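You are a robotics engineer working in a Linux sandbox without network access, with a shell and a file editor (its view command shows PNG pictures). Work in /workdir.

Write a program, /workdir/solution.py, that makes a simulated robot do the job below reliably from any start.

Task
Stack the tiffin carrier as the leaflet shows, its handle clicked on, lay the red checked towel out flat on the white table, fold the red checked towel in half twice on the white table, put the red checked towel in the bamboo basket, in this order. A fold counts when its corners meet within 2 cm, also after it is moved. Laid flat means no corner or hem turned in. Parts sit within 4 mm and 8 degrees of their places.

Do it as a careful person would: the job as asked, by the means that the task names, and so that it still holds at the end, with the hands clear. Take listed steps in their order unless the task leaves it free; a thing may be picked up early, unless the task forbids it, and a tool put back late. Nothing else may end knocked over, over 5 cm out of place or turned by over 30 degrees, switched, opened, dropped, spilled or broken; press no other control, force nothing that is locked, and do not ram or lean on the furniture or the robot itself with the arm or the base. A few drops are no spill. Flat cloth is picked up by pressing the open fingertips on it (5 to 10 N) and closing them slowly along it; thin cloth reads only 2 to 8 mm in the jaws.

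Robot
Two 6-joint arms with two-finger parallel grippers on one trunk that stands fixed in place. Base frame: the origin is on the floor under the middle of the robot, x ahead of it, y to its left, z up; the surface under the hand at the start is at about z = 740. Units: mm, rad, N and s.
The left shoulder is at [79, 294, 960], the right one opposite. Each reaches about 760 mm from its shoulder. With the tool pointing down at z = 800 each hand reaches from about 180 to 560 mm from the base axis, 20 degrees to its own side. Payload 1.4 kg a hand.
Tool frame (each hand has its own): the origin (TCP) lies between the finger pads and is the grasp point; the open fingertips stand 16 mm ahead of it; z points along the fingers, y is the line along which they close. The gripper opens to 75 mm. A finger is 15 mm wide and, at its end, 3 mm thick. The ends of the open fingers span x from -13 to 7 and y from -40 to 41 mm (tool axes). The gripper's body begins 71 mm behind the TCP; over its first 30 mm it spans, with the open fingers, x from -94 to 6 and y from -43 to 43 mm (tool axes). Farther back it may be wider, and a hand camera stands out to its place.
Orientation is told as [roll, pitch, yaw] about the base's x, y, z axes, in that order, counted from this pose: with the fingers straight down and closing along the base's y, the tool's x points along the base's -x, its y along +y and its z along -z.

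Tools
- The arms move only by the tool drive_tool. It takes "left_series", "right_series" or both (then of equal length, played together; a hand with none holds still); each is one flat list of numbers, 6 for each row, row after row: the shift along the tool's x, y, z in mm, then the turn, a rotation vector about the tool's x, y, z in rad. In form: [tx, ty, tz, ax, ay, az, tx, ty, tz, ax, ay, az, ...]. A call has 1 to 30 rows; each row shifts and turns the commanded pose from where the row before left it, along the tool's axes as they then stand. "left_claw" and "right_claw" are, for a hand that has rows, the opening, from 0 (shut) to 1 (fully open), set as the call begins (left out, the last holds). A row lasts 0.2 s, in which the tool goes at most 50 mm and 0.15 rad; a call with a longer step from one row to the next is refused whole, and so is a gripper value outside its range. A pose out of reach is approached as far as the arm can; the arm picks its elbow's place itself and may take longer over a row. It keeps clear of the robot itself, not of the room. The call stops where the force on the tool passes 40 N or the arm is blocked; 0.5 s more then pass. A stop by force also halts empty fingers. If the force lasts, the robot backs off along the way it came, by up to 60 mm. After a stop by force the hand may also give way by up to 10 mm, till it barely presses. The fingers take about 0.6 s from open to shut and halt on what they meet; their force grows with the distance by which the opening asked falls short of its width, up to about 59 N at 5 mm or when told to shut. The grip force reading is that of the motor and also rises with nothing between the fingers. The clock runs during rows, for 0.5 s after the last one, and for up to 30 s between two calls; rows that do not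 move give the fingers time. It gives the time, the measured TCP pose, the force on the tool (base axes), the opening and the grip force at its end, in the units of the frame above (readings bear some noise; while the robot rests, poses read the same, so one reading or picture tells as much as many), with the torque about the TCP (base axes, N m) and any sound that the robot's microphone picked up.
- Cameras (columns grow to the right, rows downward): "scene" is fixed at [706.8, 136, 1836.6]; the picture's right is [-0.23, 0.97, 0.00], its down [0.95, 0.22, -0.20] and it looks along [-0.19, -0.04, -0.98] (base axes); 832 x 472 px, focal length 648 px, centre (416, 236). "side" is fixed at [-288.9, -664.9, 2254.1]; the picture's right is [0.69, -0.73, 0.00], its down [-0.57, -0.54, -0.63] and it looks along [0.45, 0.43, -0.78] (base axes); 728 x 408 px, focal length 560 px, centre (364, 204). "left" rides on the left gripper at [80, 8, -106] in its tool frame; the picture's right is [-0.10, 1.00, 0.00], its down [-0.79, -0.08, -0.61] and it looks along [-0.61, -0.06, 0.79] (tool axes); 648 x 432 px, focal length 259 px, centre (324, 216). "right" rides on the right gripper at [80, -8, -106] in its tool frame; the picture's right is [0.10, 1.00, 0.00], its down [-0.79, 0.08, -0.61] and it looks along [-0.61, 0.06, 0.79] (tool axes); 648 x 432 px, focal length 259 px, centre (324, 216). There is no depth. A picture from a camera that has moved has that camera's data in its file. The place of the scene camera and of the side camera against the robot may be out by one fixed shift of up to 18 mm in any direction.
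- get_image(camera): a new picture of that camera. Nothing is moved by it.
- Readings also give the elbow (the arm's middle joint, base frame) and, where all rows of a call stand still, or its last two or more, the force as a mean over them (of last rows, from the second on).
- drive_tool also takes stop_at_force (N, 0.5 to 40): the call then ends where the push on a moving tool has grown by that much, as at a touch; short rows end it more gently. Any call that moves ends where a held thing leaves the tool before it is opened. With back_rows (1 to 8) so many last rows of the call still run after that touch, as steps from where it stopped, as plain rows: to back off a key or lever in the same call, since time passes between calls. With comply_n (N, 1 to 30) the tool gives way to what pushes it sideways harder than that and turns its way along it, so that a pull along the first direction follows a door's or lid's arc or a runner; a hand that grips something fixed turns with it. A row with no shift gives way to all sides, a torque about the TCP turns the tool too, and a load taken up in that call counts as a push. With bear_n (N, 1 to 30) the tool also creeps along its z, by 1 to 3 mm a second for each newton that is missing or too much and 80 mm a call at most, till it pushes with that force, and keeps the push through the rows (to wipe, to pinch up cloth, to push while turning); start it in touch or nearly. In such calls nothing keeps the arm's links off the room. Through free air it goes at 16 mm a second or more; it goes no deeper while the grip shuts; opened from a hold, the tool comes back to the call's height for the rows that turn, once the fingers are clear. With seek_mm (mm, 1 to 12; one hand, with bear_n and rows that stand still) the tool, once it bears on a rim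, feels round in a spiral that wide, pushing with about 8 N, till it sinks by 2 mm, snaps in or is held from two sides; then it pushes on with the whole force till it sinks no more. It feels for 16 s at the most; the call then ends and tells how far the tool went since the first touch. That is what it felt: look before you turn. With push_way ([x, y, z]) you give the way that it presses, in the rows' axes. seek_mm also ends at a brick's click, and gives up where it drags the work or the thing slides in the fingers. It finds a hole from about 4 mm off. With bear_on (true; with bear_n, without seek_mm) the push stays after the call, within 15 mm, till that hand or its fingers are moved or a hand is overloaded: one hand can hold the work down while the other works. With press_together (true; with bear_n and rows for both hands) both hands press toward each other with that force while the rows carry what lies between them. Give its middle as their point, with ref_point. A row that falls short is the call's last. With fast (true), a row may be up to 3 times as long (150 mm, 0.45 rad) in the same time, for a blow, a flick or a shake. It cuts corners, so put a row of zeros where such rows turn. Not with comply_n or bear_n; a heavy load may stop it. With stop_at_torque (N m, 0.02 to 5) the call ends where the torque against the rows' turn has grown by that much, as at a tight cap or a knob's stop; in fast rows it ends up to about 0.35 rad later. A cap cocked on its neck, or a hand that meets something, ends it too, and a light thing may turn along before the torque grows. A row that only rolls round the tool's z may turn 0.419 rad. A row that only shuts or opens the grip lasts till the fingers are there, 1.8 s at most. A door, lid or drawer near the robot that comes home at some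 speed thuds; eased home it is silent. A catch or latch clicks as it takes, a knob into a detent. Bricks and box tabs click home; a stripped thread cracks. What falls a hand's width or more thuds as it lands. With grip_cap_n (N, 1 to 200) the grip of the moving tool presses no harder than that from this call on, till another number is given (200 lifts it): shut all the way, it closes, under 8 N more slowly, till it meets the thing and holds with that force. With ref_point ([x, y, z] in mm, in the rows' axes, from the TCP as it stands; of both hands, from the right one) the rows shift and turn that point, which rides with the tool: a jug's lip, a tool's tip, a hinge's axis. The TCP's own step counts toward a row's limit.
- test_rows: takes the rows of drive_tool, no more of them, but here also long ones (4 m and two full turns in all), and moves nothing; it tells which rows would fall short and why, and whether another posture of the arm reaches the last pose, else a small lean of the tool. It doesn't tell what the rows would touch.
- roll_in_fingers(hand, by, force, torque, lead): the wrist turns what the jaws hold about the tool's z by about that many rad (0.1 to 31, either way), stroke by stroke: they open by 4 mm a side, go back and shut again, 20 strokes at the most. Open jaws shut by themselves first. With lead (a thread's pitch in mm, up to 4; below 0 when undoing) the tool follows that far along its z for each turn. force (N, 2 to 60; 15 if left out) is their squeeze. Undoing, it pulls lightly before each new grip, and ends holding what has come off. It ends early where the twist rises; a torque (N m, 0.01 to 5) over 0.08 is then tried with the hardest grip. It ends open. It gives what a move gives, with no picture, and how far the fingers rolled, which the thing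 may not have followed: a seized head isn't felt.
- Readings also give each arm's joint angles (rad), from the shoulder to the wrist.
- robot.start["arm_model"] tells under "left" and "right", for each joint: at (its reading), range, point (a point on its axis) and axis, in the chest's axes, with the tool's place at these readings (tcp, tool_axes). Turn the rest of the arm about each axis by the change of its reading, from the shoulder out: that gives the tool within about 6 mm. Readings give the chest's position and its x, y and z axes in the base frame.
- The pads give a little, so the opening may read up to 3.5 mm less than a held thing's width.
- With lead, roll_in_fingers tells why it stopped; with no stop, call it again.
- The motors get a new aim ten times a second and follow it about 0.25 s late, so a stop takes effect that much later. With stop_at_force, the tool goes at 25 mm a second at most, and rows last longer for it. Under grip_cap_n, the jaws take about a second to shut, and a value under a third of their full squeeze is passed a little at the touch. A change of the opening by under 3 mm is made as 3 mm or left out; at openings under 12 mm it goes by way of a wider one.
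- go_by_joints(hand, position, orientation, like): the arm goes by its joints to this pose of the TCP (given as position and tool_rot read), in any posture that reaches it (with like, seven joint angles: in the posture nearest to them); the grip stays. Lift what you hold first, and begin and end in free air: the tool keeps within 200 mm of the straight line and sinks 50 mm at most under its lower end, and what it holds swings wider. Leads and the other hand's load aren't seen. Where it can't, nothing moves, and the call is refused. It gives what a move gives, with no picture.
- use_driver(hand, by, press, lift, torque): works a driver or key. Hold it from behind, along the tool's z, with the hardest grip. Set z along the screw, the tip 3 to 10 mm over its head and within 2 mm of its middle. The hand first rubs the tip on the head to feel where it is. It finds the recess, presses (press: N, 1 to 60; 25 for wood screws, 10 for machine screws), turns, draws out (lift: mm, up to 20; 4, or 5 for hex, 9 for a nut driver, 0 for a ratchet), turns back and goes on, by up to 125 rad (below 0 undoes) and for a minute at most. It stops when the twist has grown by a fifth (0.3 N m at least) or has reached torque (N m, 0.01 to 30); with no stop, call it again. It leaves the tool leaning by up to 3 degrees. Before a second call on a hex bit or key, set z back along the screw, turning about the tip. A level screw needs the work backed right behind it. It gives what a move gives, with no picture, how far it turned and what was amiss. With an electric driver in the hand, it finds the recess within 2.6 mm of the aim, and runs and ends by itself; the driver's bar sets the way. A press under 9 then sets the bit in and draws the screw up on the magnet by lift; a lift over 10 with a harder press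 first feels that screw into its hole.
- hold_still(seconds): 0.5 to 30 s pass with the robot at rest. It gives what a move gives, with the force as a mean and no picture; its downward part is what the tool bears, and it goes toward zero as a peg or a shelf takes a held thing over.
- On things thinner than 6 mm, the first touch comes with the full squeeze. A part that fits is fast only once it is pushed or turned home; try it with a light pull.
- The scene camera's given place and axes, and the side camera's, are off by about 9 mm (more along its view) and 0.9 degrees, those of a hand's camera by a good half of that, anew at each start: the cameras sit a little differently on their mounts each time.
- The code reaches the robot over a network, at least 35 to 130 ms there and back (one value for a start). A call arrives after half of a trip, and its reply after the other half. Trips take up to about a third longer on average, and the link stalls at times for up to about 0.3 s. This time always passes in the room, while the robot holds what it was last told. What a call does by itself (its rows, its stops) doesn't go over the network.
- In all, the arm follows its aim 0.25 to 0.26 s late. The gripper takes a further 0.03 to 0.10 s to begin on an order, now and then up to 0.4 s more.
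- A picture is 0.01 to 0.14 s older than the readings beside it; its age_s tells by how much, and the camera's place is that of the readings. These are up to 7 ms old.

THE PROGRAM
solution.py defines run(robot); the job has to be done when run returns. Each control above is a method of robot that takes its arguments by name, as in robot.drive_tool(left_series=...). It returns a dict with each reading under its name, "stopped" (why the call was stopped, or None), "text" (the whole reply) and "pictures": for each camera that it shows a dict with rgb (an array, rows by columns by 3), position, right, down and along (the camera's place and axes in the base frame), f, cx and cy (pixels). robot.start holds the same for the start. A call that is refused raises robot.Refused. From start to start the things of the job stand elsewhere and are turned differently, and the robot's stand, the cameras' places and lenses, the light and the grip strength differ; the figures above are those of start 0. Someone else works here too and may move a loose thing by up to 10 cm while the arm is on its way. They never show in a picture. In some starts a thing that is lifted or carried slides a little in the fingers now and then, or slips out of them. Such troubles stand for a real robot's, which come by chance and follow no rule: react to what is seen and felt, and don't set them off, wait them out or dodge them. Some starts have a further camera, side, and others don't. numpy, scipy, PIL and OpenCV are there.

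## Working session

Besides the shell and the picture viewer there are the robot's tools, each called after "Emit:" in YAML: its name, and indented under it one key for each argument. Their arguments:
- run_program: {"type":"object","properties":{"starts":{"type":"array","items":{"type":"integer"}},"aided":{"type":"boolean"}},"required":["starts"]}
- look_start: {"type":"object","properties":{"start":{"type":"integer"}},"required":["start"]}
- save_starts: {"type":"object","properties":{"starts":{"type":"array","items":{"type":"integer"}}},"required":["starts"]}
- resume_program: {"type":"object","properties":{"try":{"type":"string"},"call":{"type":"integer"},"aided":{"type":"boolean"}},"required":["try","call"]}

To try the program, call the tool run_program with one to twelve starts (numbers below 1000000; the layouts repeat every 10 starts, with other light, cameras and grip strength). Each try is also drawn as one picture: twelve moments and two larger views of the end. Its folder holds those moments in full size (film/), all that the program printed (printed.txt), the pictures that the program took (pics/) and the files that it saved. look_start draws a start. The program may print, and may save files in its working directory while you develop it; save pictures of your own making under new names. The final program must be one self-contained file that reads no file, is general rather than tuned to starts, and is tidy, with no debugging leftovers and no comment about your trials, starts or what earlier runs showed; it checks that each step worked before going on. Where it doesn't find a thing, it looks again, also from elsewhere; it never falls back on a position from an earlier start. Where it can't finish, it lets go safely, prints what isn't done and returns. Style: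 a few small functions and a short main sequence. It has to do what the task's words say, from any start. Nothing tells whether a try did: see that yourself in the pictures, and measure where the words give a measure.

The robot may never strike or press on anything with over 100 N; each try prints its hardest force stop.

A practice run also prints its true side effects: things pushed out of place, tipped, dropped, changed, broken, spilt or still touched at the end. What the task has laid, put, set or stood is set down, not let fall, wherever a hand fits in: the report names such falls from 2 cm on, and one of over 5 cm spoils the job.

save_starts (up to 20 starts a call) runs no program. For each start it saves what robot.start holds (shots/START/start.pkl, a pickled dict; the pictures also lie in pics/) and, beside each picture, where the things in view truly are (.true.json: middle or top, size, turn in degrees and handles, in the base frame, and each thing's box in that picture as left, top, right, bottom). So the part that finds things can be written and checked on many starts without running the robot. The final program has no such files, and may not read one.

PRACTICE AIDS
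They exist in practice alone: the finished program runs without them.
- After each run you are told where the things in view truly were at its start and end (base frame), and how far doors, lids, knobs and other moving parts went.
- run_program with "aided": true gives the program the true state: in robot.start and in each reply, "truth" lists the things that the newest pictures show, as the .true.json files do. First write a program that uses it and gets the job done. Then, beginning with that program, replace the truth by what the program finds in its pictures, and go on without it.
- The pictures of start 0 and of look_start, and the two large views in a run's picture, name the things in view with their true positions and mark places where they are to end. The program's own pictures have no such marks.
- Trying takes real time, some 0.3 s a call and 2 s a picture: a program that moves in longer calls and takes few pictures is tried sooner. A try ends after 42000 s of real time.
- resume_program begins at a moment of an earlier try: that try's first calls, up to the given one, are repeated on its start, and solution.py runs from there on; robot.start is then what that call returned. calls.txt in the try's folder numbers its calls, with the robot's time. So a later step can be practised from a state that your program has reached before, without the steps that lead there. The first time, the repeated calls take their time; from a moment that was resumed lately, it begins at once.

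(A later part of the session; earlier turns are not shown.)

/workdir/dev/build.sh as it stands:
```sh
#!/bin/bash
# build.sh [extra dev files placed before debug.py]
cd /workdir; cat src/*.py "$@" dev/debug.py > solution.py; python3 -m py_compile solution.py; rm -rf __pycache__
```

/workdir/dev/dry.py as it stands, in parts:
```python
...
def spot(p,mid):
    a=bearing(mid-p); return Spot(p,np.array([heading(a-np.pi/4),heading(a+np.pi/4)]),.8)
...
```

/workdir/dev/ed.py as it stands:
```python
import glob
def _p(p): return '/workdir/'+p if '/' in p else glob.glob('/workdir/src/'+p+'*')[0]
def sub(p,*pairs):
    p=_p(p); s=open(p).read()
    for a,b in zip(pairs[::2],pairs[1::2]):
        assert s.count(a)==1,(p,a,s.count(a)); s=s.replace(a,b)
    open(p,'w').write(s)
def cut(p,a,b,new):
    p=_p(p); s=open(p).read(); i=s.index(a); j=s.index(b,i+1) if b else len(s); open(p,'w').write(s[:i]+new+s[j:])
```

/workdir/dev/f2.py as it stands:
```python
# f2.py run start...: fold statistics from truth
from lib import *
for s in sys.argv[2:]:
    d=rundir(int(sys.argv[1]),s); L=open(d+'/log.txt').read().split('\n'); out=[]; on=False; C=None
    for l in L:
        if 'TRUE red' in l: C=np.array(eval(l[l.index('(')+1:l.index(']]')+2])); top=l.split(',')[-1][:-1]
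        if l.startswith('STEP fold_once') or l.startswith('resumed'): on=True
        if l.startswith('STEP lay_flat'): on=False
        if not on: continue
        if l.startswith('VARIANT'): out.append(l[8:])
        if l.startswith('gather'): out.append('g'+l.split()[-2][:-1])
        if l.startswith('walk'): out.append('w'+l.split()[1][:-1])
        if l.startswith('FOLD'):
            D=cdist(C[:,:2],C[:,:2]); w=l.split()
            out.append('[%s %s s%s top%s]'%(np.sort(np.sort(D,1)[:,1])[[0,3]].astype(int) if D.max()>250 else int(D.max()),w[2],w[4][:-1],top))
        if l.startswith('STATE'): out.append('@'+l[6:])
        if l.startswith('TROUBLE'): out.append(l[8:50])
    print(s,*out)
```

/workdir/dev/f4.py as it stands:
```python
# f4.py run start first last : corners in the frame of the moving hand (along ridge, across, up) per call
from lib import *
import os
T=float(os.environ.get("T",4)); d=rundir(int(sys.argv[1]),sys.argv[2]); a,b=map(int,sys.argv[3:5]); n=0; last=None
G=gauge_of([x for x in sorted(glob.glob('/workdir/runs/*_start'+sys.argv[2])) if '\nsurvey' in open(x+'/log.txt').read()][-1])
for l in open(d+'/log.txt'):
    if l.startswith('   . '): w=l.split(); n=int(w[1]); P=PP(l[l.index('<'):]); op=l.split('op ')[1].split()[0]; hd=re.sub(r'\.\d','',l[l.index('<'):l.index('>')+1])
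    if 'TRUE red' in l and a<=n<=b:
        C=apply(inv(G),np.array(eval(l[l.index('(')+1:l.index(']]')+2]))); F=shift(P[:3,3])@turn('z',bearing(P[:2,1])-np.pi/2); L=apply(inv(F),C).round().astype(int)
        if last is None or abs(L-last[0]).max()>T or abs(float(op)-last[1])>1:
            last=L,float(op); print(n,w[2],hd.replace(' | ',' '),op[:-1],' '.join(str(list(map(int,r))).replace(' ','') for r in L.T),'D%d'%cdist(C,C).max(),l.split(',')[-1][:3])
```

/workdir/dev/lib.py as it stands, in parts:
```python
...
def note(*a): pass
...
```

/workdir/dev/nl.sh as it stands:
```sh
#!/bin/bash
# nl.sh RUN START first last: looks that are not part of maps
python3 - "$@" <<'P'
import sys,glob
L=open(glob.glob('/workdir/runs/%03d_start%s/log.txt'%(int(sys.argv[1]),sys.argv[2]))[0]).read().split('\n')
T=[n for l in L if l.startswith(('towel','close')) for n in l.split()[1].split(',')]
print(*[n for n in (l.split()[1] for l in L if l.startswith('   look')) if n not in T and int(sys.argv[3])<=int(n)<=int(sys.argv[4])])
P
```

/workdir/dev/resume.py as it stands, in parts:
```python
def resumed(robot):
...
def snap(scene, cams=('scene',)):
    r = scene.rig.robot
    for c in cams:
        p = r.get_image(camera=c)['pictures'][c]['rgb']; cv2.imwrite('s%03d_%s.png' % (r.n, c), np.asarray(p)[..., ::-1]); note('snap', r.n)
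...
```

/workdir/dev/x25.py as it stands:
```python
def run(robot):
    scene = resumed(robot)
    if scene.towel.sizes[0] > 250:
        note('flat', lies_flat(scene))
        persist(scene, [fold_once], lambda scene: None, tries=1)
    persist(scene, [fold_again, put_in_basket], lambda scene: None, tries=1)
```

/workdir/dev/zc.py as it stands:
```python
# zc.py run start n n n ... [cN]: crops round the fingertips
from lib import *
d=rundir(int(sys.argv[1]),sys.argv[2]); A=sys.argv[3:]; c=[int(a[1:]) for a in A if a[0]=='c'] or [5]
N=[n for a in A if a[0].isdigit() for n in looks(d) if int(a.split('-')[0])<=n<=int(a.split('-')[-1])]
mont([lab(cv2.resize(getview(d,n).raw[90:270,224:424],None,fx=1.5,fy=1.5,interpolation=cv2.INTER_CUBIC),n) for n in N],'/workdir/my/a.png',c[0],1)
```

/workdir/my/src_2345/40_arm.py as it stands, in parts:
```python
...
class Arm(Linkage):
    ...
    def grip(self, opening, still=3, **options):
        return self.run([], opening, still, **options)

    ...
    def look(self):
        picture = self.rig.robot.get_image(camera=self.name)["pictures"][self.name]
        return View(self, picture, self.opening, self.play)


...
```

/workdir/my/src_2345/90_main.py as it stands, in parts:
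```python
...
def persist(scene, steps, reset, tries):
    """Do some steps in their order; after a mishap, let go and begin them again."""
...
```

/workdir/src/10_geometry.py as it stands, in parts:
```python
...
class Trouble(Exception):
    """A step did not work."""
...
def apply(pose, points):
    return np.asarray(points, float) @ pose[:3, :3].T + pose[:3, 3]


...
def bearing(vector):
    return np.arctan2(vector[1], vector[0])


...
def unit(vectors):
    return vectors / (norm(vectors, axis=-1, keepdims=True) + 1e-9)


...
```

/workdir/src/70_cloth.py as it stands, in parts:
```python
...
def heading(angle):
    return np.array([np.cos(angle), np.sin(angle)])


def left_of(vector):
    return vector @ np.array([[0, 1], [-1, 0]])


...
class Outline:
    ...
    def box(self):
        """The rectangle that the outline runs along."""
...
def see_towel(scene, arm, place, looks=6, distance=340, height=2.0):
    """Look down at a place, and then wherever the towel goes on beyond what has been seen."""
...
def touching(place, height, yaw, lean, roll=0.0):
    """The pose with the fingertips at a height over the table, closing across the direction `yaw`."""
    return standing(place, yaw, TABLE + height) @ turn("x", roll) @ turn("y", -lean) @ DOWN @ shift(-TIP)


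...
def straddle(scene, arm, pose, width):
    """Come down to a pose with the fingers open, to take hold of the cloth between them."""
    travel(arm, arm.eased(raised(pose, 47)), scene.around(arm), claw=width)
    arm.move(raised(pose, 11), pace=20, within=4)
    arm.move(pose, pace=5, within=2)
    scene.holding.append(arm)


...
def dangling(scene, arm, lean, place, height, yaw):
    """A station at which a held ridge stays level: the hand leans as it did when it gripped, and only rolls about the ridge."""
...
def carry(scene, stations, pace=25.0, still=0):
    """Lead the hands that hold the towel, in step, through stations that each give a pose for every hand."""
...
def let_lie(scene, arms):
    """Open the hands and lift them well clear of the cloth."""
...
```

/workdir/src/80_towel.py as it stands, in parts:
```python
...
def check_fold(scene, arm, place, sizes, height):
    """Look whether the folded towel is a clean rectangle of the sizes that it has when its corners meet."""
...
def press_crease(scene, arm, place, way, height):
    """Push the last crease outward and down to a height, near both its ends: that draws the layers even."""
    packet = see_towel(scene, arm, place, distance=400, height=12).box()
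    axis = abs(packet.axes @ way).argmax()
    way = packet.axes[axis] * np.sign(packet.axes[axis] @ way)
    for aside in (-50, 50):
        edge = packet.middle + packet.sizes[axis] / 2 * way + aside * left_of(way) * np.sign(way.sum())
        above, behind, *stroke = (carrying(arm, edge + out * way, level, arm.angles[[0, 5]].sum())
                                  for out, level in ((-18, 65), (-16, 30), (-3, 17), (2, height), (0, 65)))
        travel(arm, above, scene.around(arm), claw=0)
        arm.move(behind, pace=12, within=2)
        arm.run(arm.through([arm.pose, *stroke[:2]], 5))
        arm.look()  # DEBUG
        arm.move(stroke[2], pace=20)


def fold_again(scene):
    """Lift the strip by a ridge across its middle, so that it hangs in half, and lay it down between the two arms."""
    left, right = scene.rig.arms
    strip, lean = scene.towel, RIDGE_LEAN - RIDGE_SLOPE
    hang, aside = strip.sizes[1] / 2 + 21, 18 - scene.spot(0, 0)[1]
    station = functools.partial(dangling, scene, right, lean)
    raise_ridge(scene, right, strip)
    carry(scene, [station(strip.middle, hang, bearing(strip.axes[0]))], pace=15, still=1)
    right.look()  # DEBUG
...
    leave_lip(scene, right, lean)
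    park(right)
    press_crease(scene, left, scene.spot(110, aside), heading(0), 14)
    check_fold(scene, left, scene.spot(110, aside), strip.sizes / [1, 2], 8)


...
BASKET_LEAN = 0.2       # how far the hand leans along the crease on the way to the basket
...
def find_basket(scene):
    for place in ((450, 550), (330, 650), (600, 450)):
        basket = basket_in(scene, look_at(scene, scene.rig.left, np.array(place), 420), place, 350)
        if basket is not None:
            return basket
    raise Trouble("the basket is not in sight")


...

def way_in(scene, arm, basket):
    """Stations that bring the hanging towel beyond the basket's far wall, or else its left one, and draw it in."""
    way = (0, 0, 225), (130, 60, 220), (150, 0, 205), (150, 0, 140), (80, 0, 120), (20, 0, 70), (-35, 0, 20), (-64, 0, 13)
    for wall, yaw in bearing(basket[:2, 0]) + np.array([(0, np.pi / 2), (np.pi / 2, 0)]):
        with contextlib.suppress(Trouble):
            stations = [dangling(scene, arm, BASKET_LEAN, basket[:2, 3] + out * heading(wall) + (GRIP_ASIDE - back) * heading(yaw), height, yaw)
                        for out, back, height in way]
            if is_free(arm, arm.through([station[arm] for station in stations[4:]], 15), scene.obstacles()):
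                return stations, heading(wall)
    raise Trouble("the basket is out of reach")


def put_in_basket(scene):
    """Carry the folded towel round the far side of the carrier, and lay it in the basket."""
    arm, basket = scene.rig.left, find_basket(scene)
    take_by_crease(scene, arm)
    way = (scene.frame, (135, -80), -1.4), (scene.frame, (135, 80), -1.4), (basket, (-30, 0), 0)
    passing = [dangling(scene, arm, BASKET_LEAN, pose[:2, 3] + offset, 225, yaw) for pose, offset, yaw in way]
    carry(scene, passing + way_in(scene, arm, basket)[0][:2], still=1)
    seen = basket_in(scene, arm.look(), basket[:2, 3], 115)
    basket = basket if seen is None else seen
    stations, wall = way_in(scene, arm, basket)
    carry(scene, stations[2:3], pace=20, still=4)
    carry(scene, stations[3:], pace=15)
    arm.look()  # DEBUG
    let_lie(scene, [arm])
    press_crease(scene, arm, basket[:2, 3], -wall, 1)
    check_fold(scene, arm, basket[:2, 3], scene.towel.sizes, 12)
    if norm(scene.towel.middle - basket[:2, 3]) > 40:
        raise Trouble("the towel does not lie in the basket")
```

View /workdir/my/a.png

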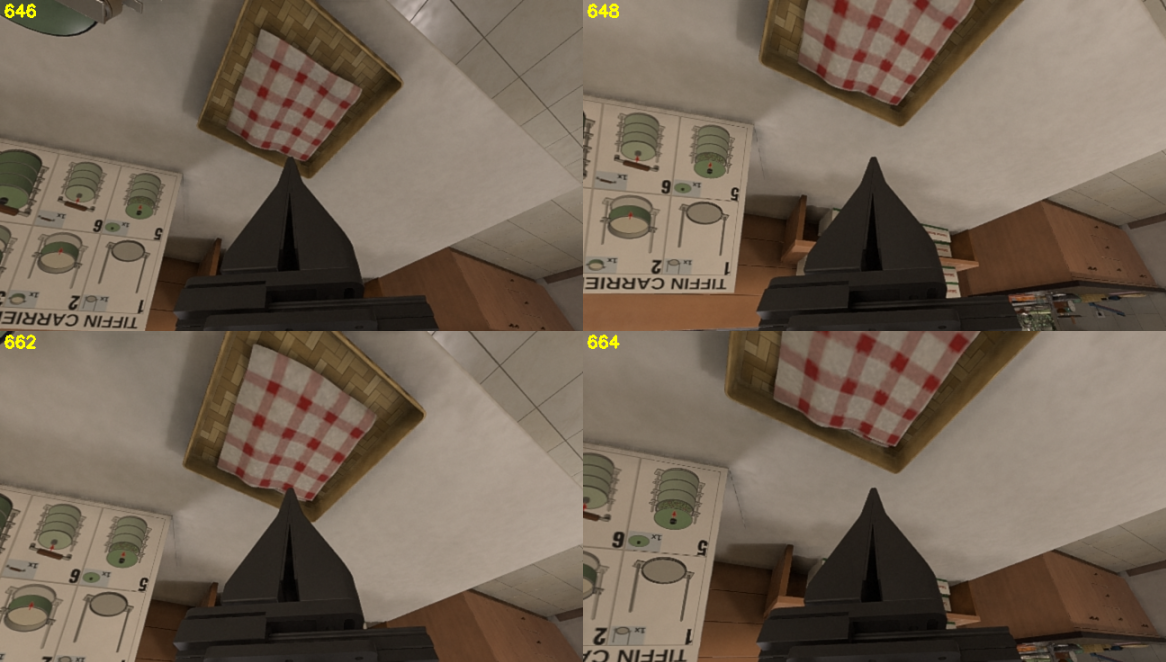

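```bash
cd /workdir/dev; cat > e.py <<'EOF'
from ed import *
cut('80_towel','def way_in','def put_in_basket','''def way_in(scene, arm, basket):
    """Stations that bring the hanging towel before the basket's near wall and draw it in; the wall combs it straight."""
    way = (-60, 0, 225), (-135, -30, 220), (-145, 0, 205), (-145, 0, 140), (-80, 0, 120), (-20, 0, 70), (35, 0, 22), (66, 0, 13)
    return [dangling(scene, arm, BASKET_LEAN, apply(basket, [ahead, aside + GRIP_ASIDE, 0])[:2], height, bearing(basket[:2, 1]))
            for ahead, aside, height in way]


''')
sub('80_towel','way_in(scene, arm, basket)[0][:2], still=1)','way_in(scene, arm, basket)[:2], still=1)','    stations, wall = way_in(scene, arm, basket)','    stations = way_in(scene, arm, basket)',
'-wall, 1)','basket[:2, 0], 3)','    press_crease(scene, left, scene.spot(110, aside), heading(0), 14)\n','',
'((-18, 65), (-16, 30), (-3, 17), (2, height), (0, 65))','((-12, 65), (-10, 32), (3, 19), (10, height), (0, 65))')
EOF
python3 e.py; ./build.sh dev/resume.py dev/x25.py; cat dry.py | head -70
```

```text
# kinematic dry run of the towel steps over all layouts
import lib
from lib import *
import traceback
class Bot:
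    class Refused(Exception): pass
    def __init__(s): s.start=pickle.load(open('/workdir/shots/0/start.pkl','rb')); s.R=dict(s.start); s.t=0
    def drive_tool(s,**k):
        s.R=R=dict(s.R); R['stopped']=None; n=0
        for h in ('left','right'):
            if h+'_series' not in k: continue
            r,p,y=R[h+'_tool_rot']; P=shift(R[h+'_position'])@turn('z',y)@turn('y',p)@turn('x',r)@DOWN
            for row in np.reshape(k[h+'_series'],(-1,6)):
                assert norm(row[:3])<=50 and norm(row[3:])<=.15,row
                P=P@step_pose(row)
            n=len(k[h+'_series'])//6
            R[h+'_position']=P[:3,3]; R[h+'_tool_rot']=Rotation.from_matrix((P@DOWN)[:3,:3]).as_euler('xyz')
            if h+'_claw' in k: R[h+'_opening']=max(3,k[h+'_claw']*75)
        s.t+=.6+.2*n
        return R
for f in sys.argv[1:]: exec(open(f).read(),lib.__dict__)
class V: n=0
Arm.look=lambda s:V
lib.look_closer=lambda sc,a,s:(look_at(sc,a,s.place,240),s)[1]
lib.keep_state=lambda s:0
def cf(scene,arm,place,sizes,height):
    look_at(scene,arm,place); scene.towel=Box(place,np.eye(2),np.array(sizes),0,[])
lib.check_fold=cf
lib.TAKE=(40,8)
lib.see_towel=lambda sc,a,p,**k:(look_at(sc,a,p,k["distance"]),O(sc.towel))[1]
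def make(s):
    d=rundir(11,s); T=getview(d,looks(d)[10]).truth; scene=Scene(Rig(Bot()))
    scene.frame=standing(T['tiffin frame']['centre'],np.radians(T['tiffin frame']['yaw'])); scene.edge=standing((T['white table']['top'][0]-T['white table']['size'][1]/2,0))
    scene.mounted,scene.loose=scene.loose,[]
    for part in scene.mounted: part.pose=raised(scene.frame,part.seat)
    B=standing(T['bamboo basket']['centre'],wrapped(np.radians(T['bamboo basket']['yaw']),np.pi/2)); lib.basket_in=lambda *v:B
    for a in scene.rig.arms: park(a)
    return scene,T
def spot(p,mid):
    a=bearing(mid-p); return Spot(p,np.array([heading(a-np.pi/4),heading(a+np.pi/4)]),.8)
def flat(scene):
    m=scene.spot(195,0); return Box(m,np.eye(2),np.array([334.,334]),0,[spot(m+167*np.array(w),m) for w in ((-1,1),(-1,-1),(1,1),(1,-1))])
def s_trail(scene):
    L,R=scene.rig.arms
    pinch(scene,R,spot(np.array([450.,-330]),np.array([480.,-280]))); trail(scene,R); look_at(scene,L,scene.spot(140,20)); A=spot(scene.spot(140,40),scene.spot(140,-100)); assert can_take(scene,L,A,fingertips(R),False),'A'; pinch(scene,L,A)
    carry(scene,[lifted(scene,100),abreast(scene,340,.9,150,350)])
    for sp in (430,215,260,290,350): lay_over_edge(scene,functools.partial(abreast,scene,sp,.9,slant=np.interp(sp,(320,360),(0,.22))),min(345,690-sp),335,10)
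    let_lie(scene,[R]); look_at(scene,R,scene.spot(100,-70))
    for aside,d in ((-50,60),(-120,130)):
        D=spot(scene.spot(d,aside),scene.spot(300,aside)); assert can_take(scene,R,D,fingertips(L)),'D'
    pinch(scene,R,D,fingertips(L)-D.place); carry(scene,[lifted(scene,100),abreast(scene,290,1.1,150,350)]); lay_over_edge(scene,functools.partial(abreast,scene,290,1.3),345,335,10)
    carry(scene,[abreast(scene,290,1.1,150,350)]); put_towel_down(scene); park(R); scene.holding=[L]; L.grip(0); trail(scene,L); let_lie(scene,[L])
class O:
    def __init__(s,b): s.b=b
    def box(s): return s.b
def s_spread(scene):
    def ft(scene):
        park(scene.rig.left); look_at(scene,scene.rig.right,scene.spot(170,-60)); b=flat(scene); d=np.array([-120.,0]); return O(Box(b.middle+d,b.axes,b.sizes,0,[c._replace(place=c.place+d) for c in b.corners]))
    lib.find_towel=ft; park(scene.rig.left); b=flat(scene); smooth_out(scene,b._replace(corners=[c._replace(quality=0) for c in b.corners]))
def s_f1(scene): lib.find_towel=lambda sc:(park(sc.rig.left),O(flat(sc)))[1]; assert lies_flat(scene); park(scene.rig.left); scene.towel=flat(scene); fold_once(scene)
for s in (20,21,22,13,24,25,16,27,28,29):
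    scene,T=make(s); out=[]
    for f in (s_trail,s_spread,s_f1,fold_again,put_in_basket):
        try: f(scene); out.append('%d'%scene.rig.robot.t)
        except Exception as e:
            out.append('%s: %s %s'%(f.__name__,e,[(x.name,x.lineno) for x in traceback.extract_tb(e.__traceback__)][1:]))
            scene.holding=[]
            for a in scene.rig.arms: park(a)
    print(s,scene.edge[0,3],scene.frame[:2,3],*out)
```

Emit:
resume_program:
  try: "042_start65"
  call: 554
  aided: true

```text
start 65: the program ran to its end; ended at 918 s after 93 calls; force stops 0; side effects: none; picture: runs/058_start65/film.png
truly, at the start (base frame, mm): tiffin frame middle [416.0, 352.0, 831.0], turned -90.0 degrees; rice tier middle [466.0, 29.0, 766.0], turned 1.0 degrees; rendang tier middle [439.0, 195.0, 766.0], turned 175.0 degrees; green bean tier middle [569.0, 353.0, 766.0], turned -97.0 degrees; tiffin lid middle [642.0, 22.0, 753.0], turned 119.0 degrees; tiffin handle middle [580.0, 185.0, 749.0], turned -99.0 degrees; red checked towel middle [466.0, -245.0, 760.0], its own corners [[522.0, -164.0, 751.0], [500.0, -269.0, 741.0], [382.0, -347.0, 741.0], [472.0, -179.0, 741.0]], 20% lying open; white table top [737.0, 340.0, 740.0], turned -90.0 degrees; towel basket top [479.0, 593.0, 744.0], turned -92.0 degrees
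truly, at the end (base frame, mm): tiffin frame middle [416.0, 351.0, 831.0], turned -90.0 degrees; rice tier middle [415.0, 350.0, 770.0], turned 90.0 degrees; rendang tier middle [415.0, 350.0, 816.0], turned -89.0 degrees; green bean tier middle [415.0, 350.0, 862.0], turned -89.0 degrees; tiffin lid middle [417.0, 352.0, 895.0], turned 114.0 degrees; tiffin handle middle [416.0, 351.0, 923.0], turned 91.0 degrees; red checked towel middle [483.0, 609.0, 749.0], its own corners [[418.0, 702.0, 745.0], [405.0, 685.0, 754.0], [397.0, 681.0, 753.0], [401.0, 679.0, 750.0]], 28% lying open; white table top [737.0, 340.0, 740.0], turned -90.0 degrees; towel basket top [489.0, 593.0, 744.0], turned -92.0 degrees; bamboo basket middle [489.0, 593.0, 757.0], turned -92.0 degrees
```

```bash
cd /workdir/dev; python3 f2.py 58 65; python3 zc.py 58 65 $(./nl.sh 58 65 603 722) c4; T=3 python3 f4.py 58 65 604 724
```

```text
65 g4.6 w3.5 w3.5 w3.5 [21 [169.8,165.4] s19.0 top760] @597 [29 [181.5,171.0] s9.4 top762] @647
610 l <493 10 747 y-96 p-11 r12> 20.5 [75,84,75,74] [-156,-137,-153,-157] [3,-6,-6,-5] D22 758
612 l <498 7 760 y-96 p-11 r13> 2.2 [77,84,77,76] [-146,-126,-143,-147] [-10,-19,-19,-17] D22 774
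614 l <424 15 946 y-94 p-10 r5> 2.2 [60,61,63,58] [15,41,27,20] [-160,-159,-167,-168] D26 955
614 l <424 15 946 y-94 p-10 r5> 2.2 [61,64,65,60] [12,36,23,17] [-160,-160,-167,-168] D24 955
616 l <429 579 969 y3 p-11 r9> 2.2 [64,64,65,62] [-2,27,15,0] [-163,-164,-170,-171] D29 973
617 l <325 565 961 y87 p-10 r-0> 2.2 [74,62,65,58] [-29,-2,-15,-22] [-159,-169,-172,-172] D30 966
617 l <325 565 961 y87 p-10 r-0> 2.2 [73,63,65,59] [-30,-6,-19,-27] [-159,-168,-171,-171] D27 966
619 l <323 600 948 y87 p-11 r-0> 2.2 [76,62,66,61] [-19,7,-4,-11] [-159,-168,-172,-173] D31 953
620 l <535 603 762 y90 p-12 r-14> 2.2 [87,59,65,64] [136,158,156,153] [-18,-8,-10,-12] D36 779
622 l <536 602 757 y90 p-11 r-14> 20.0 [88,60,66,65] [137,159,157,154] [-12,-2,-4,-7] D36 771
623 l <537 603 861 y91 p-12 r-15> 20.0 [87,60,66,65] [137,160,158,155] [-116,-106,-108,-111] D36 768
634 l <571 549 752 y30 p-23 r-1> 0.0 [-73,-105,-101,-99] [210,197,202,198] [-8,2,0,-3] D36 768
639 l <571 654 750 y25 p-34 r5> 0.0 [-126,-145,-154,-152] [117,107,108,106] [-5,4,3,0] D30 763
641 l <556 643 787 y25 p-32 r4> 0.0 [-108,-128,-137,-134] [118,110,110,107] [-42,-33,-34,-37] D30 762
```

View /workdir/my/a.png

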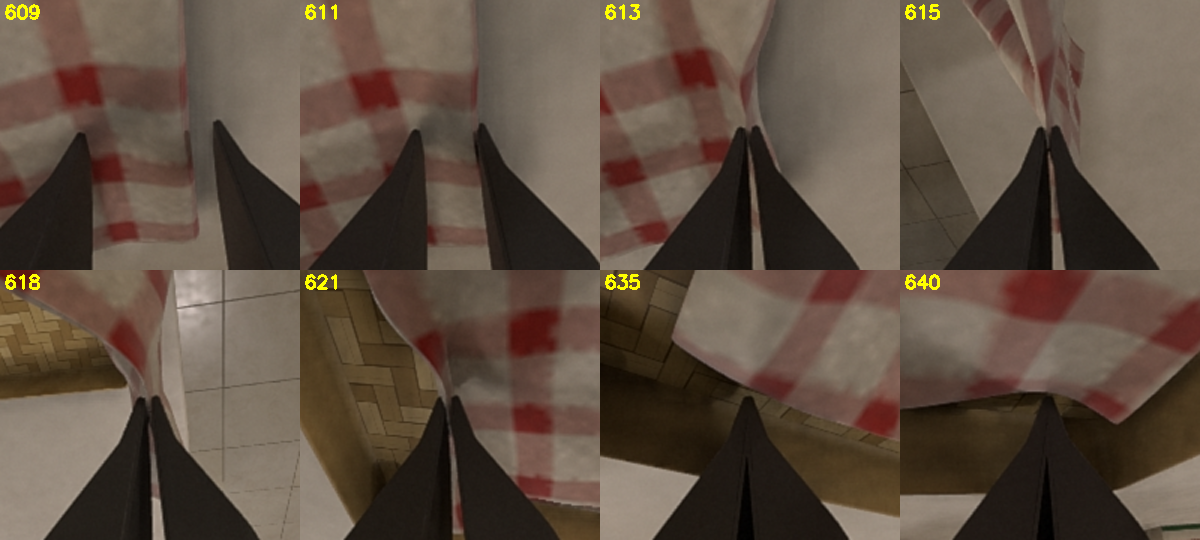

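```bash
cd /workdir/dev; cp -r ../src ../my/src_0200; cat > x27.py <<'EOF'
def leave_lip(scene, arm, lean):
    let_lie(scene, [arm])
def take_by_corner(scene, arm):
    for height in (7, 4, 2):
        packet = see_towel(scene, arm, scene.towel.middle, distance=400, height=10).box()
        way = unit(packet.axes.sum(0))
        place, yaw = packet.middle + packet.sizes / 2 @ packet.axes - 17 * way, bearing(way) - np.pi / 2
        pose = touching(place, height, yaw, BASKET_LEAN, 0.15)
        straddle(scene, arm, pose, 50)
        arm.look()
        arm.grip(20, 1); arm.look()
        arm.grip(0, 1)
        note('took', arm.opening, arm.look().n)
        if arm.opening > 1.5:
            carry(scene, [dangling(scene, arm, BASKET_LEAN, place - back * way, lift, yaw) for back, lift in ((15, 70), (70, 170), (100, 270))], pace=15)
            arm.look()
            return
        let_lie(scene, [arm])
    raise Trouble('no catch')
def put_in_basket(scene):
    arm, basket = scene.rig.left, find_basket(scene)
    take_by_corner(scene, arm)
    snap(scene, ('side',))
    yaw = bearing(basket[:2, 0]) + np.pi / 4; way = left_of(heading(yaw))
    passing = [dangling(scene, arm, BASKET_LEAN, scene.frame[:2, 3] + offset, 270, y) for offset, y in (((135, -130), -0.5), ((150, 0), 0.0))]
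    stations = [dangling(scene, arm, BASKET_LEAN, basket[:2, 3] + out * way, height, yaw) for out, height in ((-190, 265), (-190, 250), (-110, 200), (-30, 130), (50, 45), (95, 14))]
    carry(scene, passing + stations[:1], still=3); arm.look(); snap(scene, ('side',))
    carry(scene, stations[1:4], pace=15); arm.look()
    carry(scene, stations[4:], pace=15); arm.look()
    let_lie(scene, [arm])
    check_fold(scene, arm, basket[:2, 3], scene.towel.sizes, 12)
def run(robot):
    scene = resumed(robot)
    global snap
    if 'side' not in str(robot.start.get('text')): snap = lambda *a: 0
    persist(scene, [fold_again, put_in_basket], lambda scene: None, tries=1)
EOF
./build.sh dev/resume.py dev/x27.py
```

```text
(no output)
```

```bash
cd /workdir; ls; wc -l src/* solution.py; cat dev/x27.py; ls runs | tail -5; df -h . | tail -1
```

```text
dev
my
pics
runs
shots
solution.py
src
start0
    92 src/10_geometry.py
   110 src/20_model.py
   248 src/30_view.py
   183 src/40_arm.py
   306 src/50_parts.py
   390 src/60_tiffin.py
   295 src/70_cloth.py
   359 src/80_towel.py
    71 src/90_main.py
  2173 solution.py
  4227 total
def leave_lip(scene, arm, lean):
    let_lie(scene, [arm])
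def take_by_corner(scene, arm):
    for height in (7, 4, 2):
        packet = see_towel(scene, arm, scene.towel.middle, distance=400, height=10).box()
        way = unit(packet.axes.sum(0))
        place, yaw = packet.middle + packet.sizes / 2 @ packet.axes - 17 * way, bearing(way) - np.pi / 2
        pose = touching(place, height, yaw, BASKET_LEAN, 0.15)
        straddle(scene, arm, pose, 50)
        arm.look()
        arm.grip(20, 1); arm.look()
        arm.grip(0, 1)
        note('took', arm.opening, arm.look().n)
        if arm.opening > 1.5:
            carry(scene, [dangling(scene, arm, BASKET_LEAN, place - back * way, lift, yaw) for back, lift in ((15, 70), (70, 170), (100, 270))], pace=15)
            arm.look()
            return
        let_lie(scene, [arm])
    raise Trouble('no catch')
def put_in_basket(scene):
    arm, basket = scene.rig.left, find_basket(scene)
    take_by_corner(scene, arm)
    snap(scene, ('side',))
    yaw = bearing(basket[:2, 0]) + np.pi / 4; way = left_of(heading(yaw))
    passing = [dangling(scene, arm, BASKET_LEAN, scene.frame[:2, 3] + offset, 270, y) for offset, y in (((135, -130), -0.5), ((150, 0), 0.0))]
    stations = [dangling(scene, arm, BASKET_LEAN, basket[:2, 3] + out * way, height, yaw) for out, height in ((-190, 265), (-190, 250), (-110, 200), (-30, 130), (50, 45), (95, 14))]
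    carry(scene, passing + stations[:1], still=3); arm.look(); snap(scene, ('side',))
    carry(scene, stations[1:4], pace=15); arm.look()
    carry(scene, stations[4:], pace=15); arm.look()
    let_lie(scene, [arm])
    check_fold(scene, arm, basket[:2, 3], scene.towel.sizes, 12)
def run(robot):
    scene = resumed(robot)
    global snap
    if 'side' not in str(robot.start.get('text')): snap = lambda *a: 0
    persist(scene, [fold_again, put_in_basket], lambda scene: None, tries=1)
054_start65
055_start65
056_start69
057_start65
058_start65
/dev/vda        252G  7.2G   75G   9% /
```

```bash
cd /workdir; cat src/80_towel.py
```

```text
# ---------------------------------------------------------------- laying the towel flat

TRUE_CORNER = 0.5       # the least quality of a corner that is trusted


def find_towel(scene):
    """Search the free part of the table with the right hand's camera."""
    park(scene.rig.left)
    for depth, aside in ((170, -60), (170, -300), (330, -150), (20, -150), (300, 120)):
        try:
            return see_towel(scene, scene.rig.right, scene.spot(depth, aside))
        except Trouble:
            continue
    raise Trouble("the towel is not in sight")


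def trail(scene, arm):
    """Let the towel hang from one hand and lay it out behind the hand; its lowest corner comes to lie in the open."""
    way = ((0, 420), (150, 420), (-250, 25), (-330, 12)) if arm is scene.rig.right else ((0, 420), (-170, 400), (110, 15))
    stations = [{arm: carrying(arm, scene.spot(140, aside), height, -0.4 * arm.side)} for aside, height in way]
    carry(scene, [lifted(scene, 400 if fingertips(arm)[1] > scene.frame[1, 3] - 150 else 200), *stations[:2]], still=2)
    carry(scene, stations[2:])


def spread(scene, yaw):
    """Lift the towel with both hands, part them until it holds them back, and lay it on the table."""
    def part(by):
        carry(scene, [{arm: shift(0, arm.side * by / 2, 0) @ arm.pose for arm in scene.rig.arms}], pace=8)
        return by

    carry(scene, [lifted(scene, 100), abreast(scene, max(span(scene), 215), yaw, 150, 350)], still=2)
    asked = span(scene)
    while asked < min(span(scene) + 35, 480):
        asked += part(24)
    taut = max(span(scene) - 10, 210)
    note('span', taut)
    part(taut - asked)
    station = functools.partial(abreast, scene, taut, yaw, slant=np.interp(taut, (320, 360), (0, 0.22)))
    lay_over_edge(scene, station, min(345, 690 - taut), np.clip(taut + 50, 315, 335), 10)


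def can_take(scene, arm, spot, other, along_hem=True):
    """Whether a hand can pinch at a spot while the other hand is at another place."""
    reaches = np.linspace(arm.base[:2], spot.place, 30), np.linspace(scene.rig.other(arm).base[:2], other, 30)
    return cdist(*reaches).min() > 215 and pinching(scene, arm, spot, other - spot.place if along_hem else None, PINCH + 5) is not None


def first_holds(outline):
    """Where to begin with a crumpled towel: on the hems that leave a true corner, as far as they lie straight, or at any corner."""
    for corner in outline.corners():
        index = outline.index(corner.place)
        for steps in (55, -55, 45, -45, 35, -35) if corner.quality > TRUE_CORNER else ():
            leg = outline.stretch(*sorted((index, index + steps + 14 * np.sign(steps))))
            normal = left_of(unit(leg[-1] - leg[0]))
            if np.ptp(leg @ normal) < 9:
                yield Spot(outline.stretch(index + steps, index + steps + 1)[0], normal[None], 0.0)
        yield corner


def corners_near(scene, arm, place):
    corners = see_towel(scene, arm, place, looks=1).corners()
    if not corners:
        raise Trouble("no corner of the towel is in sight")
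    return corners


def unfold(scene, outline):
    """Find two neighbouring corners of the crumpled towel and spread it by them.

    Held anywhere, the towel hangs with a corner lowest, and held by its hem, with a far one. Held by that hem
    and that corner, it hangs with a neighbour of that corner lowest.
    """
    left, right = scene.rig.arms
    spot = next((spot for spot in first_holds(outline) if pinching(scene, right, spot, width=PINCH + 5) is not None), None)
    if spot is None:
        raise Trouble("the towel is out of reach")
    for _ in range(3):
        pinch(scene, right, spot)
        trail(scene, right)
        held = fingertips(right)
        spot = max(corners_near(scene, left, scene.spot(140, 20)), key=lambda spot: norm(spot.place - held))
        if norm(spot.place - held) > 290 and can_take(scene, left, spot, held, along_hem=False):
            break
        let_lie(scene, [right])
        park(left)
    else:
        return
    pinch(scene, left, spot)
    spread(scene, 0.9)
    let_lie(scene, [right])
    held = fingertips(left)
    spot = min(corners_near(scene, right, scene.spot(100, -70)), key=lambda spot: spot.place[0] - 30 * spot.quality)
    if 235 < norm(spot.place - held) < 370 and can_take(scene, right, spot, held):
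        pinch(scene, right, spot, held - spot.place)
        spread(scene, 1.1)


def hem_ends(scene, outline):
    """The best two ends of a long straight hem that the hands can take, the left one first; None if there are none."""
    pairs = []
    for start, end in itertools.permutations(outline.corners(), 2):
        first, last = outline.index(start.place), outline.index(end.place)
        hem, way = outline.stretch(first, first + (last - first) % len(outline.points) + 1), end.place - start.place
        if max(start.quality, end.quality) > TRUE_CORNER and 245 < norm(way) < 380 and abs((hem - start.place) @ left_of(unit(way))).max() < 28:
            pairs.append((start.quality + end.quality - 0.3 * unit(way)[1], (start, end) if way[1] < 0 else (end, start)))
    return next((pair for _, pair in sorted(pairs, key=lambda item: -item[0])
                 if all(can_take(scene, arm, spot, other.place) for arm, spot, other in zip(scene.rig.arms, pair, pair[::-1]))), None)


def take_hem(scene, ends):
    pinch(scene, scene.rig.right, ends[1], ends[0].place - ends[1].place)
    pinch(scene, scene.rig.left, ends[0], ends[1].place - ends[0].place)


def smooth_out(scene, box):
    """Take the last creases out of the open towel.

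    It is lifted by its near hem, set down far out and drawn in until that hem hangs over the table's edge. Then it
    is slid back onto the table by its far corners.
    """
    arms = scene.rig.arms
    take_hem(scene, box.corners[:2])
    station, hang = functools.partial(abreast, scene, span(scene), 1.4), span(scene) - 22
    carry(scene, [lifted(scene, 80), station(150, hang + 40), station(350, hang + 25)], still=2)
    carry(scene, [station(270, hang - 45), station(90, 110), station(-30, 30)], pace=18)
    let_lie(scene, arms)
    starts = [spot.place + 16 * spot.normals.sum(0) for spot in closer_corners(scene, find_towel(scene).box().corners[2:])]
    apart = norm(starts[0] - starts[1]) + 6
    drag(scene, starts, [scene.spot(apart + 34, aside) for aside in (140, 140 - apart)])


def closer_corners(scene, corners):
    """Corners that lie left and right in turn, each as the hand on its side sees it from nearby."""
    for arm, spot in zip(itertools.cycle(scene.rig.arms), corners):
        park(scene.rig.other(arm))
        yield look_closer(scene, arm, spot)


def is_square(box, within):
    note('box', box.middle, box.sizes, box.stray, [spot.quality for spot in box.corners])
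    return box.sizes.min() > 240 and np.ptp(box.sizes) < within and box.stray < within


def lies_flat(scene):
    """Whether the towel is a clean square with its four corners in the open; each is ironed and looked at from nearby."""
    scene.towel = box = find_towel(scene).box()
    keep_state(scene)  # DEBUG
    if not is_square(box, 14):
        return False
    for arm in scene.rig.arms:
        park(scene.rig.other(arm))
        for spot in box.corners[arm is scene.rig.right::2]:
            iron(scene, arm, look_closer(scene, arm, spot))
            if look_closer(scene, arm, spot).quality == 0:
                return False
    return True


def lay_flat(scene):
    """Work on the towel until it lies flat before the robot."""
    by_hem = False
    for _ in range(9):
        outline = find_towel(scene)
        keep_state(scene)  # DEBUG
        box, ends = outline.box(), hem_ends(scene, outline)
        if by_hem and is_square(box, 70) and min(spot.quality for spot in box.corners[:2]) > TRUE_CORNER:
            smooth_out(scene, box)
            if lies_flat(scene):
                return
            by_hem = False
            continue
        by_hem = ends is not None
        if by_hem:
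            take_hem(scene, ends)
            spread(scene, 1.3)
        else:
            unfold(scene, outline)
        if scene.holding:
            let_lie(scene, scene.holding)
    raise Trouble("the towel does not lie flat")


# ---------------------------------------------------------------- folding the towel

RIDGE_LEAN = 0.35       # how far a hand leans along the ridge that it holds, to reach the middle of the table
RIDGE_SLOPE = 0.25      # how steeply a ridge rises toward the end at which it was begun


def check_fold(scene, arm, place, sizes, height):
    """Look whether the folded towel is a clean rectangle of the sizes that it has when its corners meet."""
    box = see_towel(scene, arm, place, height=height).box()
    note('FOLD', box.middle, box.sizes, sizes, box.stray, [spot.quality for spot in box.corners])
    scene.towel = box
    keep_state(scene)  # DEBUG
    if (box.sizes - sizes).max() > 25 or (sizes - box.sizes).max() > 30 or box.stray > 30:
        raise Trouble("the towel's corners do not meet")


def fold_once(scene):
    """Lift the towel by the middles of its side hems, so that it hangs in half, and lay it down."""
    left, right = scene.rig.arms
    flat = scene.towel
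    for arm, corners in ((right, flat.corners[1::2]), (left, flat.corners[::2])):
        near, far = (look_closer(scene, arm, spot).place for spot in corners)
        note('hem', near, far, norm(far - near), flat.sizes[0])
        inward = -arm.side * left_of(unit(far - near))
        pinch(scene, arm, Spot((near + far) / 2 - 1.5 * unit(far - near), inward[None], 0.0), inward)
    station = functools.partial(abreast, scene, span(scene), 1.3)
    carry(scene, [lifted(scene, 60), station(170, flat.sizes[0] / 2 + 23)])
    lay_over_edge(scene, station, flat.sizes[0] / 2 + 23, flat.sizes[0] / 2 + 13, 8)
    let_lie(scene, scene.rig.arms)
    park(left)
    check_fold(scene, right, scene.spot(115, 0), flat.sizes / [2, 1], 4)


def raise_ridge(scene, arm, strip):
    """Raise a ridge across the middle of the strip, and hold it at its own middle.

    Only next to the crease does the lower layer come up too, so the ridge is begun there.
    """
    def at(ahead, height):
        return touching(strip.middle + [ahead, 2] @ strip.axes, height, bearing(strip.axes[0]), RIDGE_LEAN)

    places = np.linspace(strip.sizes[0] / 2 - 16, 0, 4)
    gather(scene, arm, at(places[0], 5), 62, 9.5, thickness=2.6)
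    for here, there, height in zip(places, places[1:], (14, 14, 18)):
        arm.move(at(here, 36), pace=10)
        arm.grip(26, 1)
        arm.move(at(there, height), pace=10, within=2.5)
        arm.grip(0, 1)
        note('walk', arm.opening, arm.look().n)


def leave_lip(scene, arm, lean):
    """Let go of the crease with its edge bent up, so that it can be taken again by both its faces."""
    arm.move(touching(fingertips(arm) + [8, 0], 10, np.pi / 2, lean, -0.5), pace=8)
    arm.look()  # DEBUG
    arm.grip(13, 1)
    arm.move(arm.pose @ shift(0, 0, -35), pace=10)
    arm.look()  # DEBUG
    let_lie(scene, [arm])


def press_crease(scene, arm, place, way, height):
    """Push the last crease outward and down to a height, near both its ends: that draws the layers even."""
    packet = see_towel(scene, arm, place, distance=400, height=12).box()
    axis = abs(packet.axes @ way).argmax()
    way = packet.axes[axis] * np.sign(packet.axes[axis] @ way)
    for aside in (-50, 50):
        edge = packet.middle + packet.sizes[axis] / 2 * way + aside * left_of(way) * np.sign(way.sum())
        above, behind, *stroke = (carrying(arm, edge + out * way, level, arm.angles[[0, 5]].sum())
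                                  for out, level in ((-12, 65), (-10, 32), (3, 19), (10, height), (0, 65)))
        travel(arm, above, scene.around(arm), claw=0)
        arm.move(behind, pace=12, within=2)
        arm.run(arm.through([arm.pose, *stroke[:2]], 5))
        arm.look()  # DEBUG
        arm.move(stroke[2], pace=20)


def fold_again(scene):
    """Lift the strip by a ridge across its middle, so that it hangs in half, and lay it down between the two arms."""
    left, right = scene.rig.arms
    strip, lean = scene.towel, RIDGE_LEAN - RIDGE_SLOPE
    hang, aside = strip.sizes[1] / 2 + 21, 18 - scene.spot(0, 0)[1]
    station = functools.partial(dangling, scene, right, lean)
    raise_ridge(scene, right, strip)
    carry(scene, [station(strip.middle, hang, bearing(strip.axes[0]))], pace=15, still=1)
    right.look()  # DEBUG
    lay_over_edge(scene, lambda depth, height: station(scene.spot(depth, aside), height, np.pi / 2), hang, hang - 38, 10)
    leave_lip(scene, right, lean)
    park(right)
    check_fold(scene, left, scene.spot(110, aside), strip.sizes / [1, 2], 8)


# ---------------------------------------------------------------- the basket

BASKET_SIZE, BASKET_HEIGHT = 225.0, 35.0
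GRIP_ASIDE = 8.0        # how far from its middle, toward the loose corners, the crease is held
BASKET_LEAN = 0.2       # how far the hand leans along the crease on the way to the basket


def basket_in(scene, view, near, within):
    """The basket's pose, or None: a square of tan with the bare table around it."""
    points = grid(np.arange(100, 860, 2.0), np.arange(150, 900, 2.0), TABLE + BASKET_HEIGHT)
    possible = (apply(inv(scene.edge), points)[..., 0] > 80) & (norm(points[..., :2] - near, axis=-1) < within)
    red, green, blue = np.moveaxis(np.log(view.sample(view.rgb, points) + 0.05), -1, 0)
    towel = cv2.dilate((view.sample(redness(view), points) > 0.25).astype(np.uint8), disk(25))
    tan = np.where((green - blue > 0.16) & (red > green), 1, -1) * view.sees(points) * (towel == 0)
    x, y = 2.0 * np.mgrid[-90:91, -90:91]
    found = []
    for yaw in np.arange(-np.pi / 4, np.pi / 4, 0.02):
        beyond = np.maximum(abs(x * np.cos(yaw) + y * np.sin(yaw)), abs(y * np.cos(yaw) - x * np.sin(yaw))) - BASKET_SIZE / 2
        border = -np.sign(beyond) * (abs(beyond) < 12)
        _, score, _, (column, row) = cv2.minMaxLoc(cv2.filter2D(tan.astype(np.float32), -1, border / abs(border).sum()) * possible)
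        found.append((score, standing(points[row, column], yaw)))
    score, pose = max(found, key=lambda item: item[0])
    note('basket', score, pose)
    return pose if score > 0.3 else None


def find_basket(scene):
    for place in ((450, 550), (330, 650), (600, 450)):
        basket = basket_in(scene, look_at(scene, scene.rig.left, np.array(place), 420), place, 350)
        if basket is not None:
            return basket
    raise Trouble("the basket is not in sight")


def take_by_crease(scene, arm):
    """Catch the folded towel by both faces of its raised crease and lift it; a press on it would drag its top layer along."""
    for height in (8, 6, 4):
        packet = see_towel(scene, arm, scene.towel.middle, distance=400, height=10).box()
        place, yaw = packet.middle + [packet.sizes[0] / 2 - 14, -GRIP_ASIDE] @ packet.axes, bearing(-packet.axes[1])
        poses = (touching(place, height, yaw, lean, roll) for lean in np.arange(BASKET_LEAN, 0.61, 0.05) for roll in (0.2, 0.12))
        pose = next(filter(arm.comfortable, poses), None)
        if pose is None:
            raise Trouble("the folded towel is out of reach")
        straddle(scene, arm, pose, 46)
        arm.look()  # DEBUG
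        arm.grip(20, 1)
        arm.look()  # DEBUG
        arm.grip(0, 1)
        note('took', arm.opening, arm.look().n)
        if arm.opening > 2:
            carry(scene, [dangling(scene, arm, BASKET_LEAN, place - back * packet.axes[0], lift, yaw)
                          for back, lift in ((15, 70), (55, 135), (70, 225))], pace=15)
            arm.look()  # DEBUG
            return
        let_lie(scene, [arm])
    raise Trouble("the fingers do not catch the folded towel")


def way_in(scene, arm, basket):
    """Stations that bring the hanging towel before the basket's near wall and draw it in; the wall combs it straight."""
    way = (-60, 0, 225), (-135, -30, 220), (-145, 0, 205), (-145, 0, 140), (-80, 0, 120), (-20, 0, 70), (35, 0, 22), (66, 0, 13)
    return [dangling(scene, arm, BASKET_LEAN, apply(basket, [ahead, aside + GRIP_ASIDE, 0])[:2], height, bearing(basket[:2, 1]))
            for ahead, aside, height in way]


def put_in_basket(scene):
    """Carry the folded towel round the far side of the carrier, and lay it in the basket."""
    arm, basket = scene.rig.left, find_basket(scene)
    take_by_crease(scene, arm)
    way = (scene.frame, (135, -80), -1.4), (scene.frame, (135, 80), -1.4), (basket, (-30, 0), 0)
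    passing = [dangling(scene, arm, BASKET_LEAN, pose[:2, 3] + offset, 225, yaw) for pose, offset, yaw in way]
    carry(scene, passing + way_in(scene, arm, basket)[:2], still=1)
    seen = basket_in(scene, arm.look(), basket[:2, 3], 115)
    basket = basket if seen is None else seen
    stations = way_in(scene, arm, basket)
    carry(scene, stations[2:3], pace=20, still=4)
    carry(scene, stations[3:], pace=15)
    arm.look()  # DEBUG
    let_lie(scene, [arm])
    press_crease(scene, arm, basket[:2, 3], basket[:2, 0], 3)
    check_fold(scene, arm, basket[:2, 3], scene.towel.sizes, 12)
    if norm(scene.towel.middle - basket[:2, 3]) > 40:
        raise Trouble("the towel does not lie in the basket")
```

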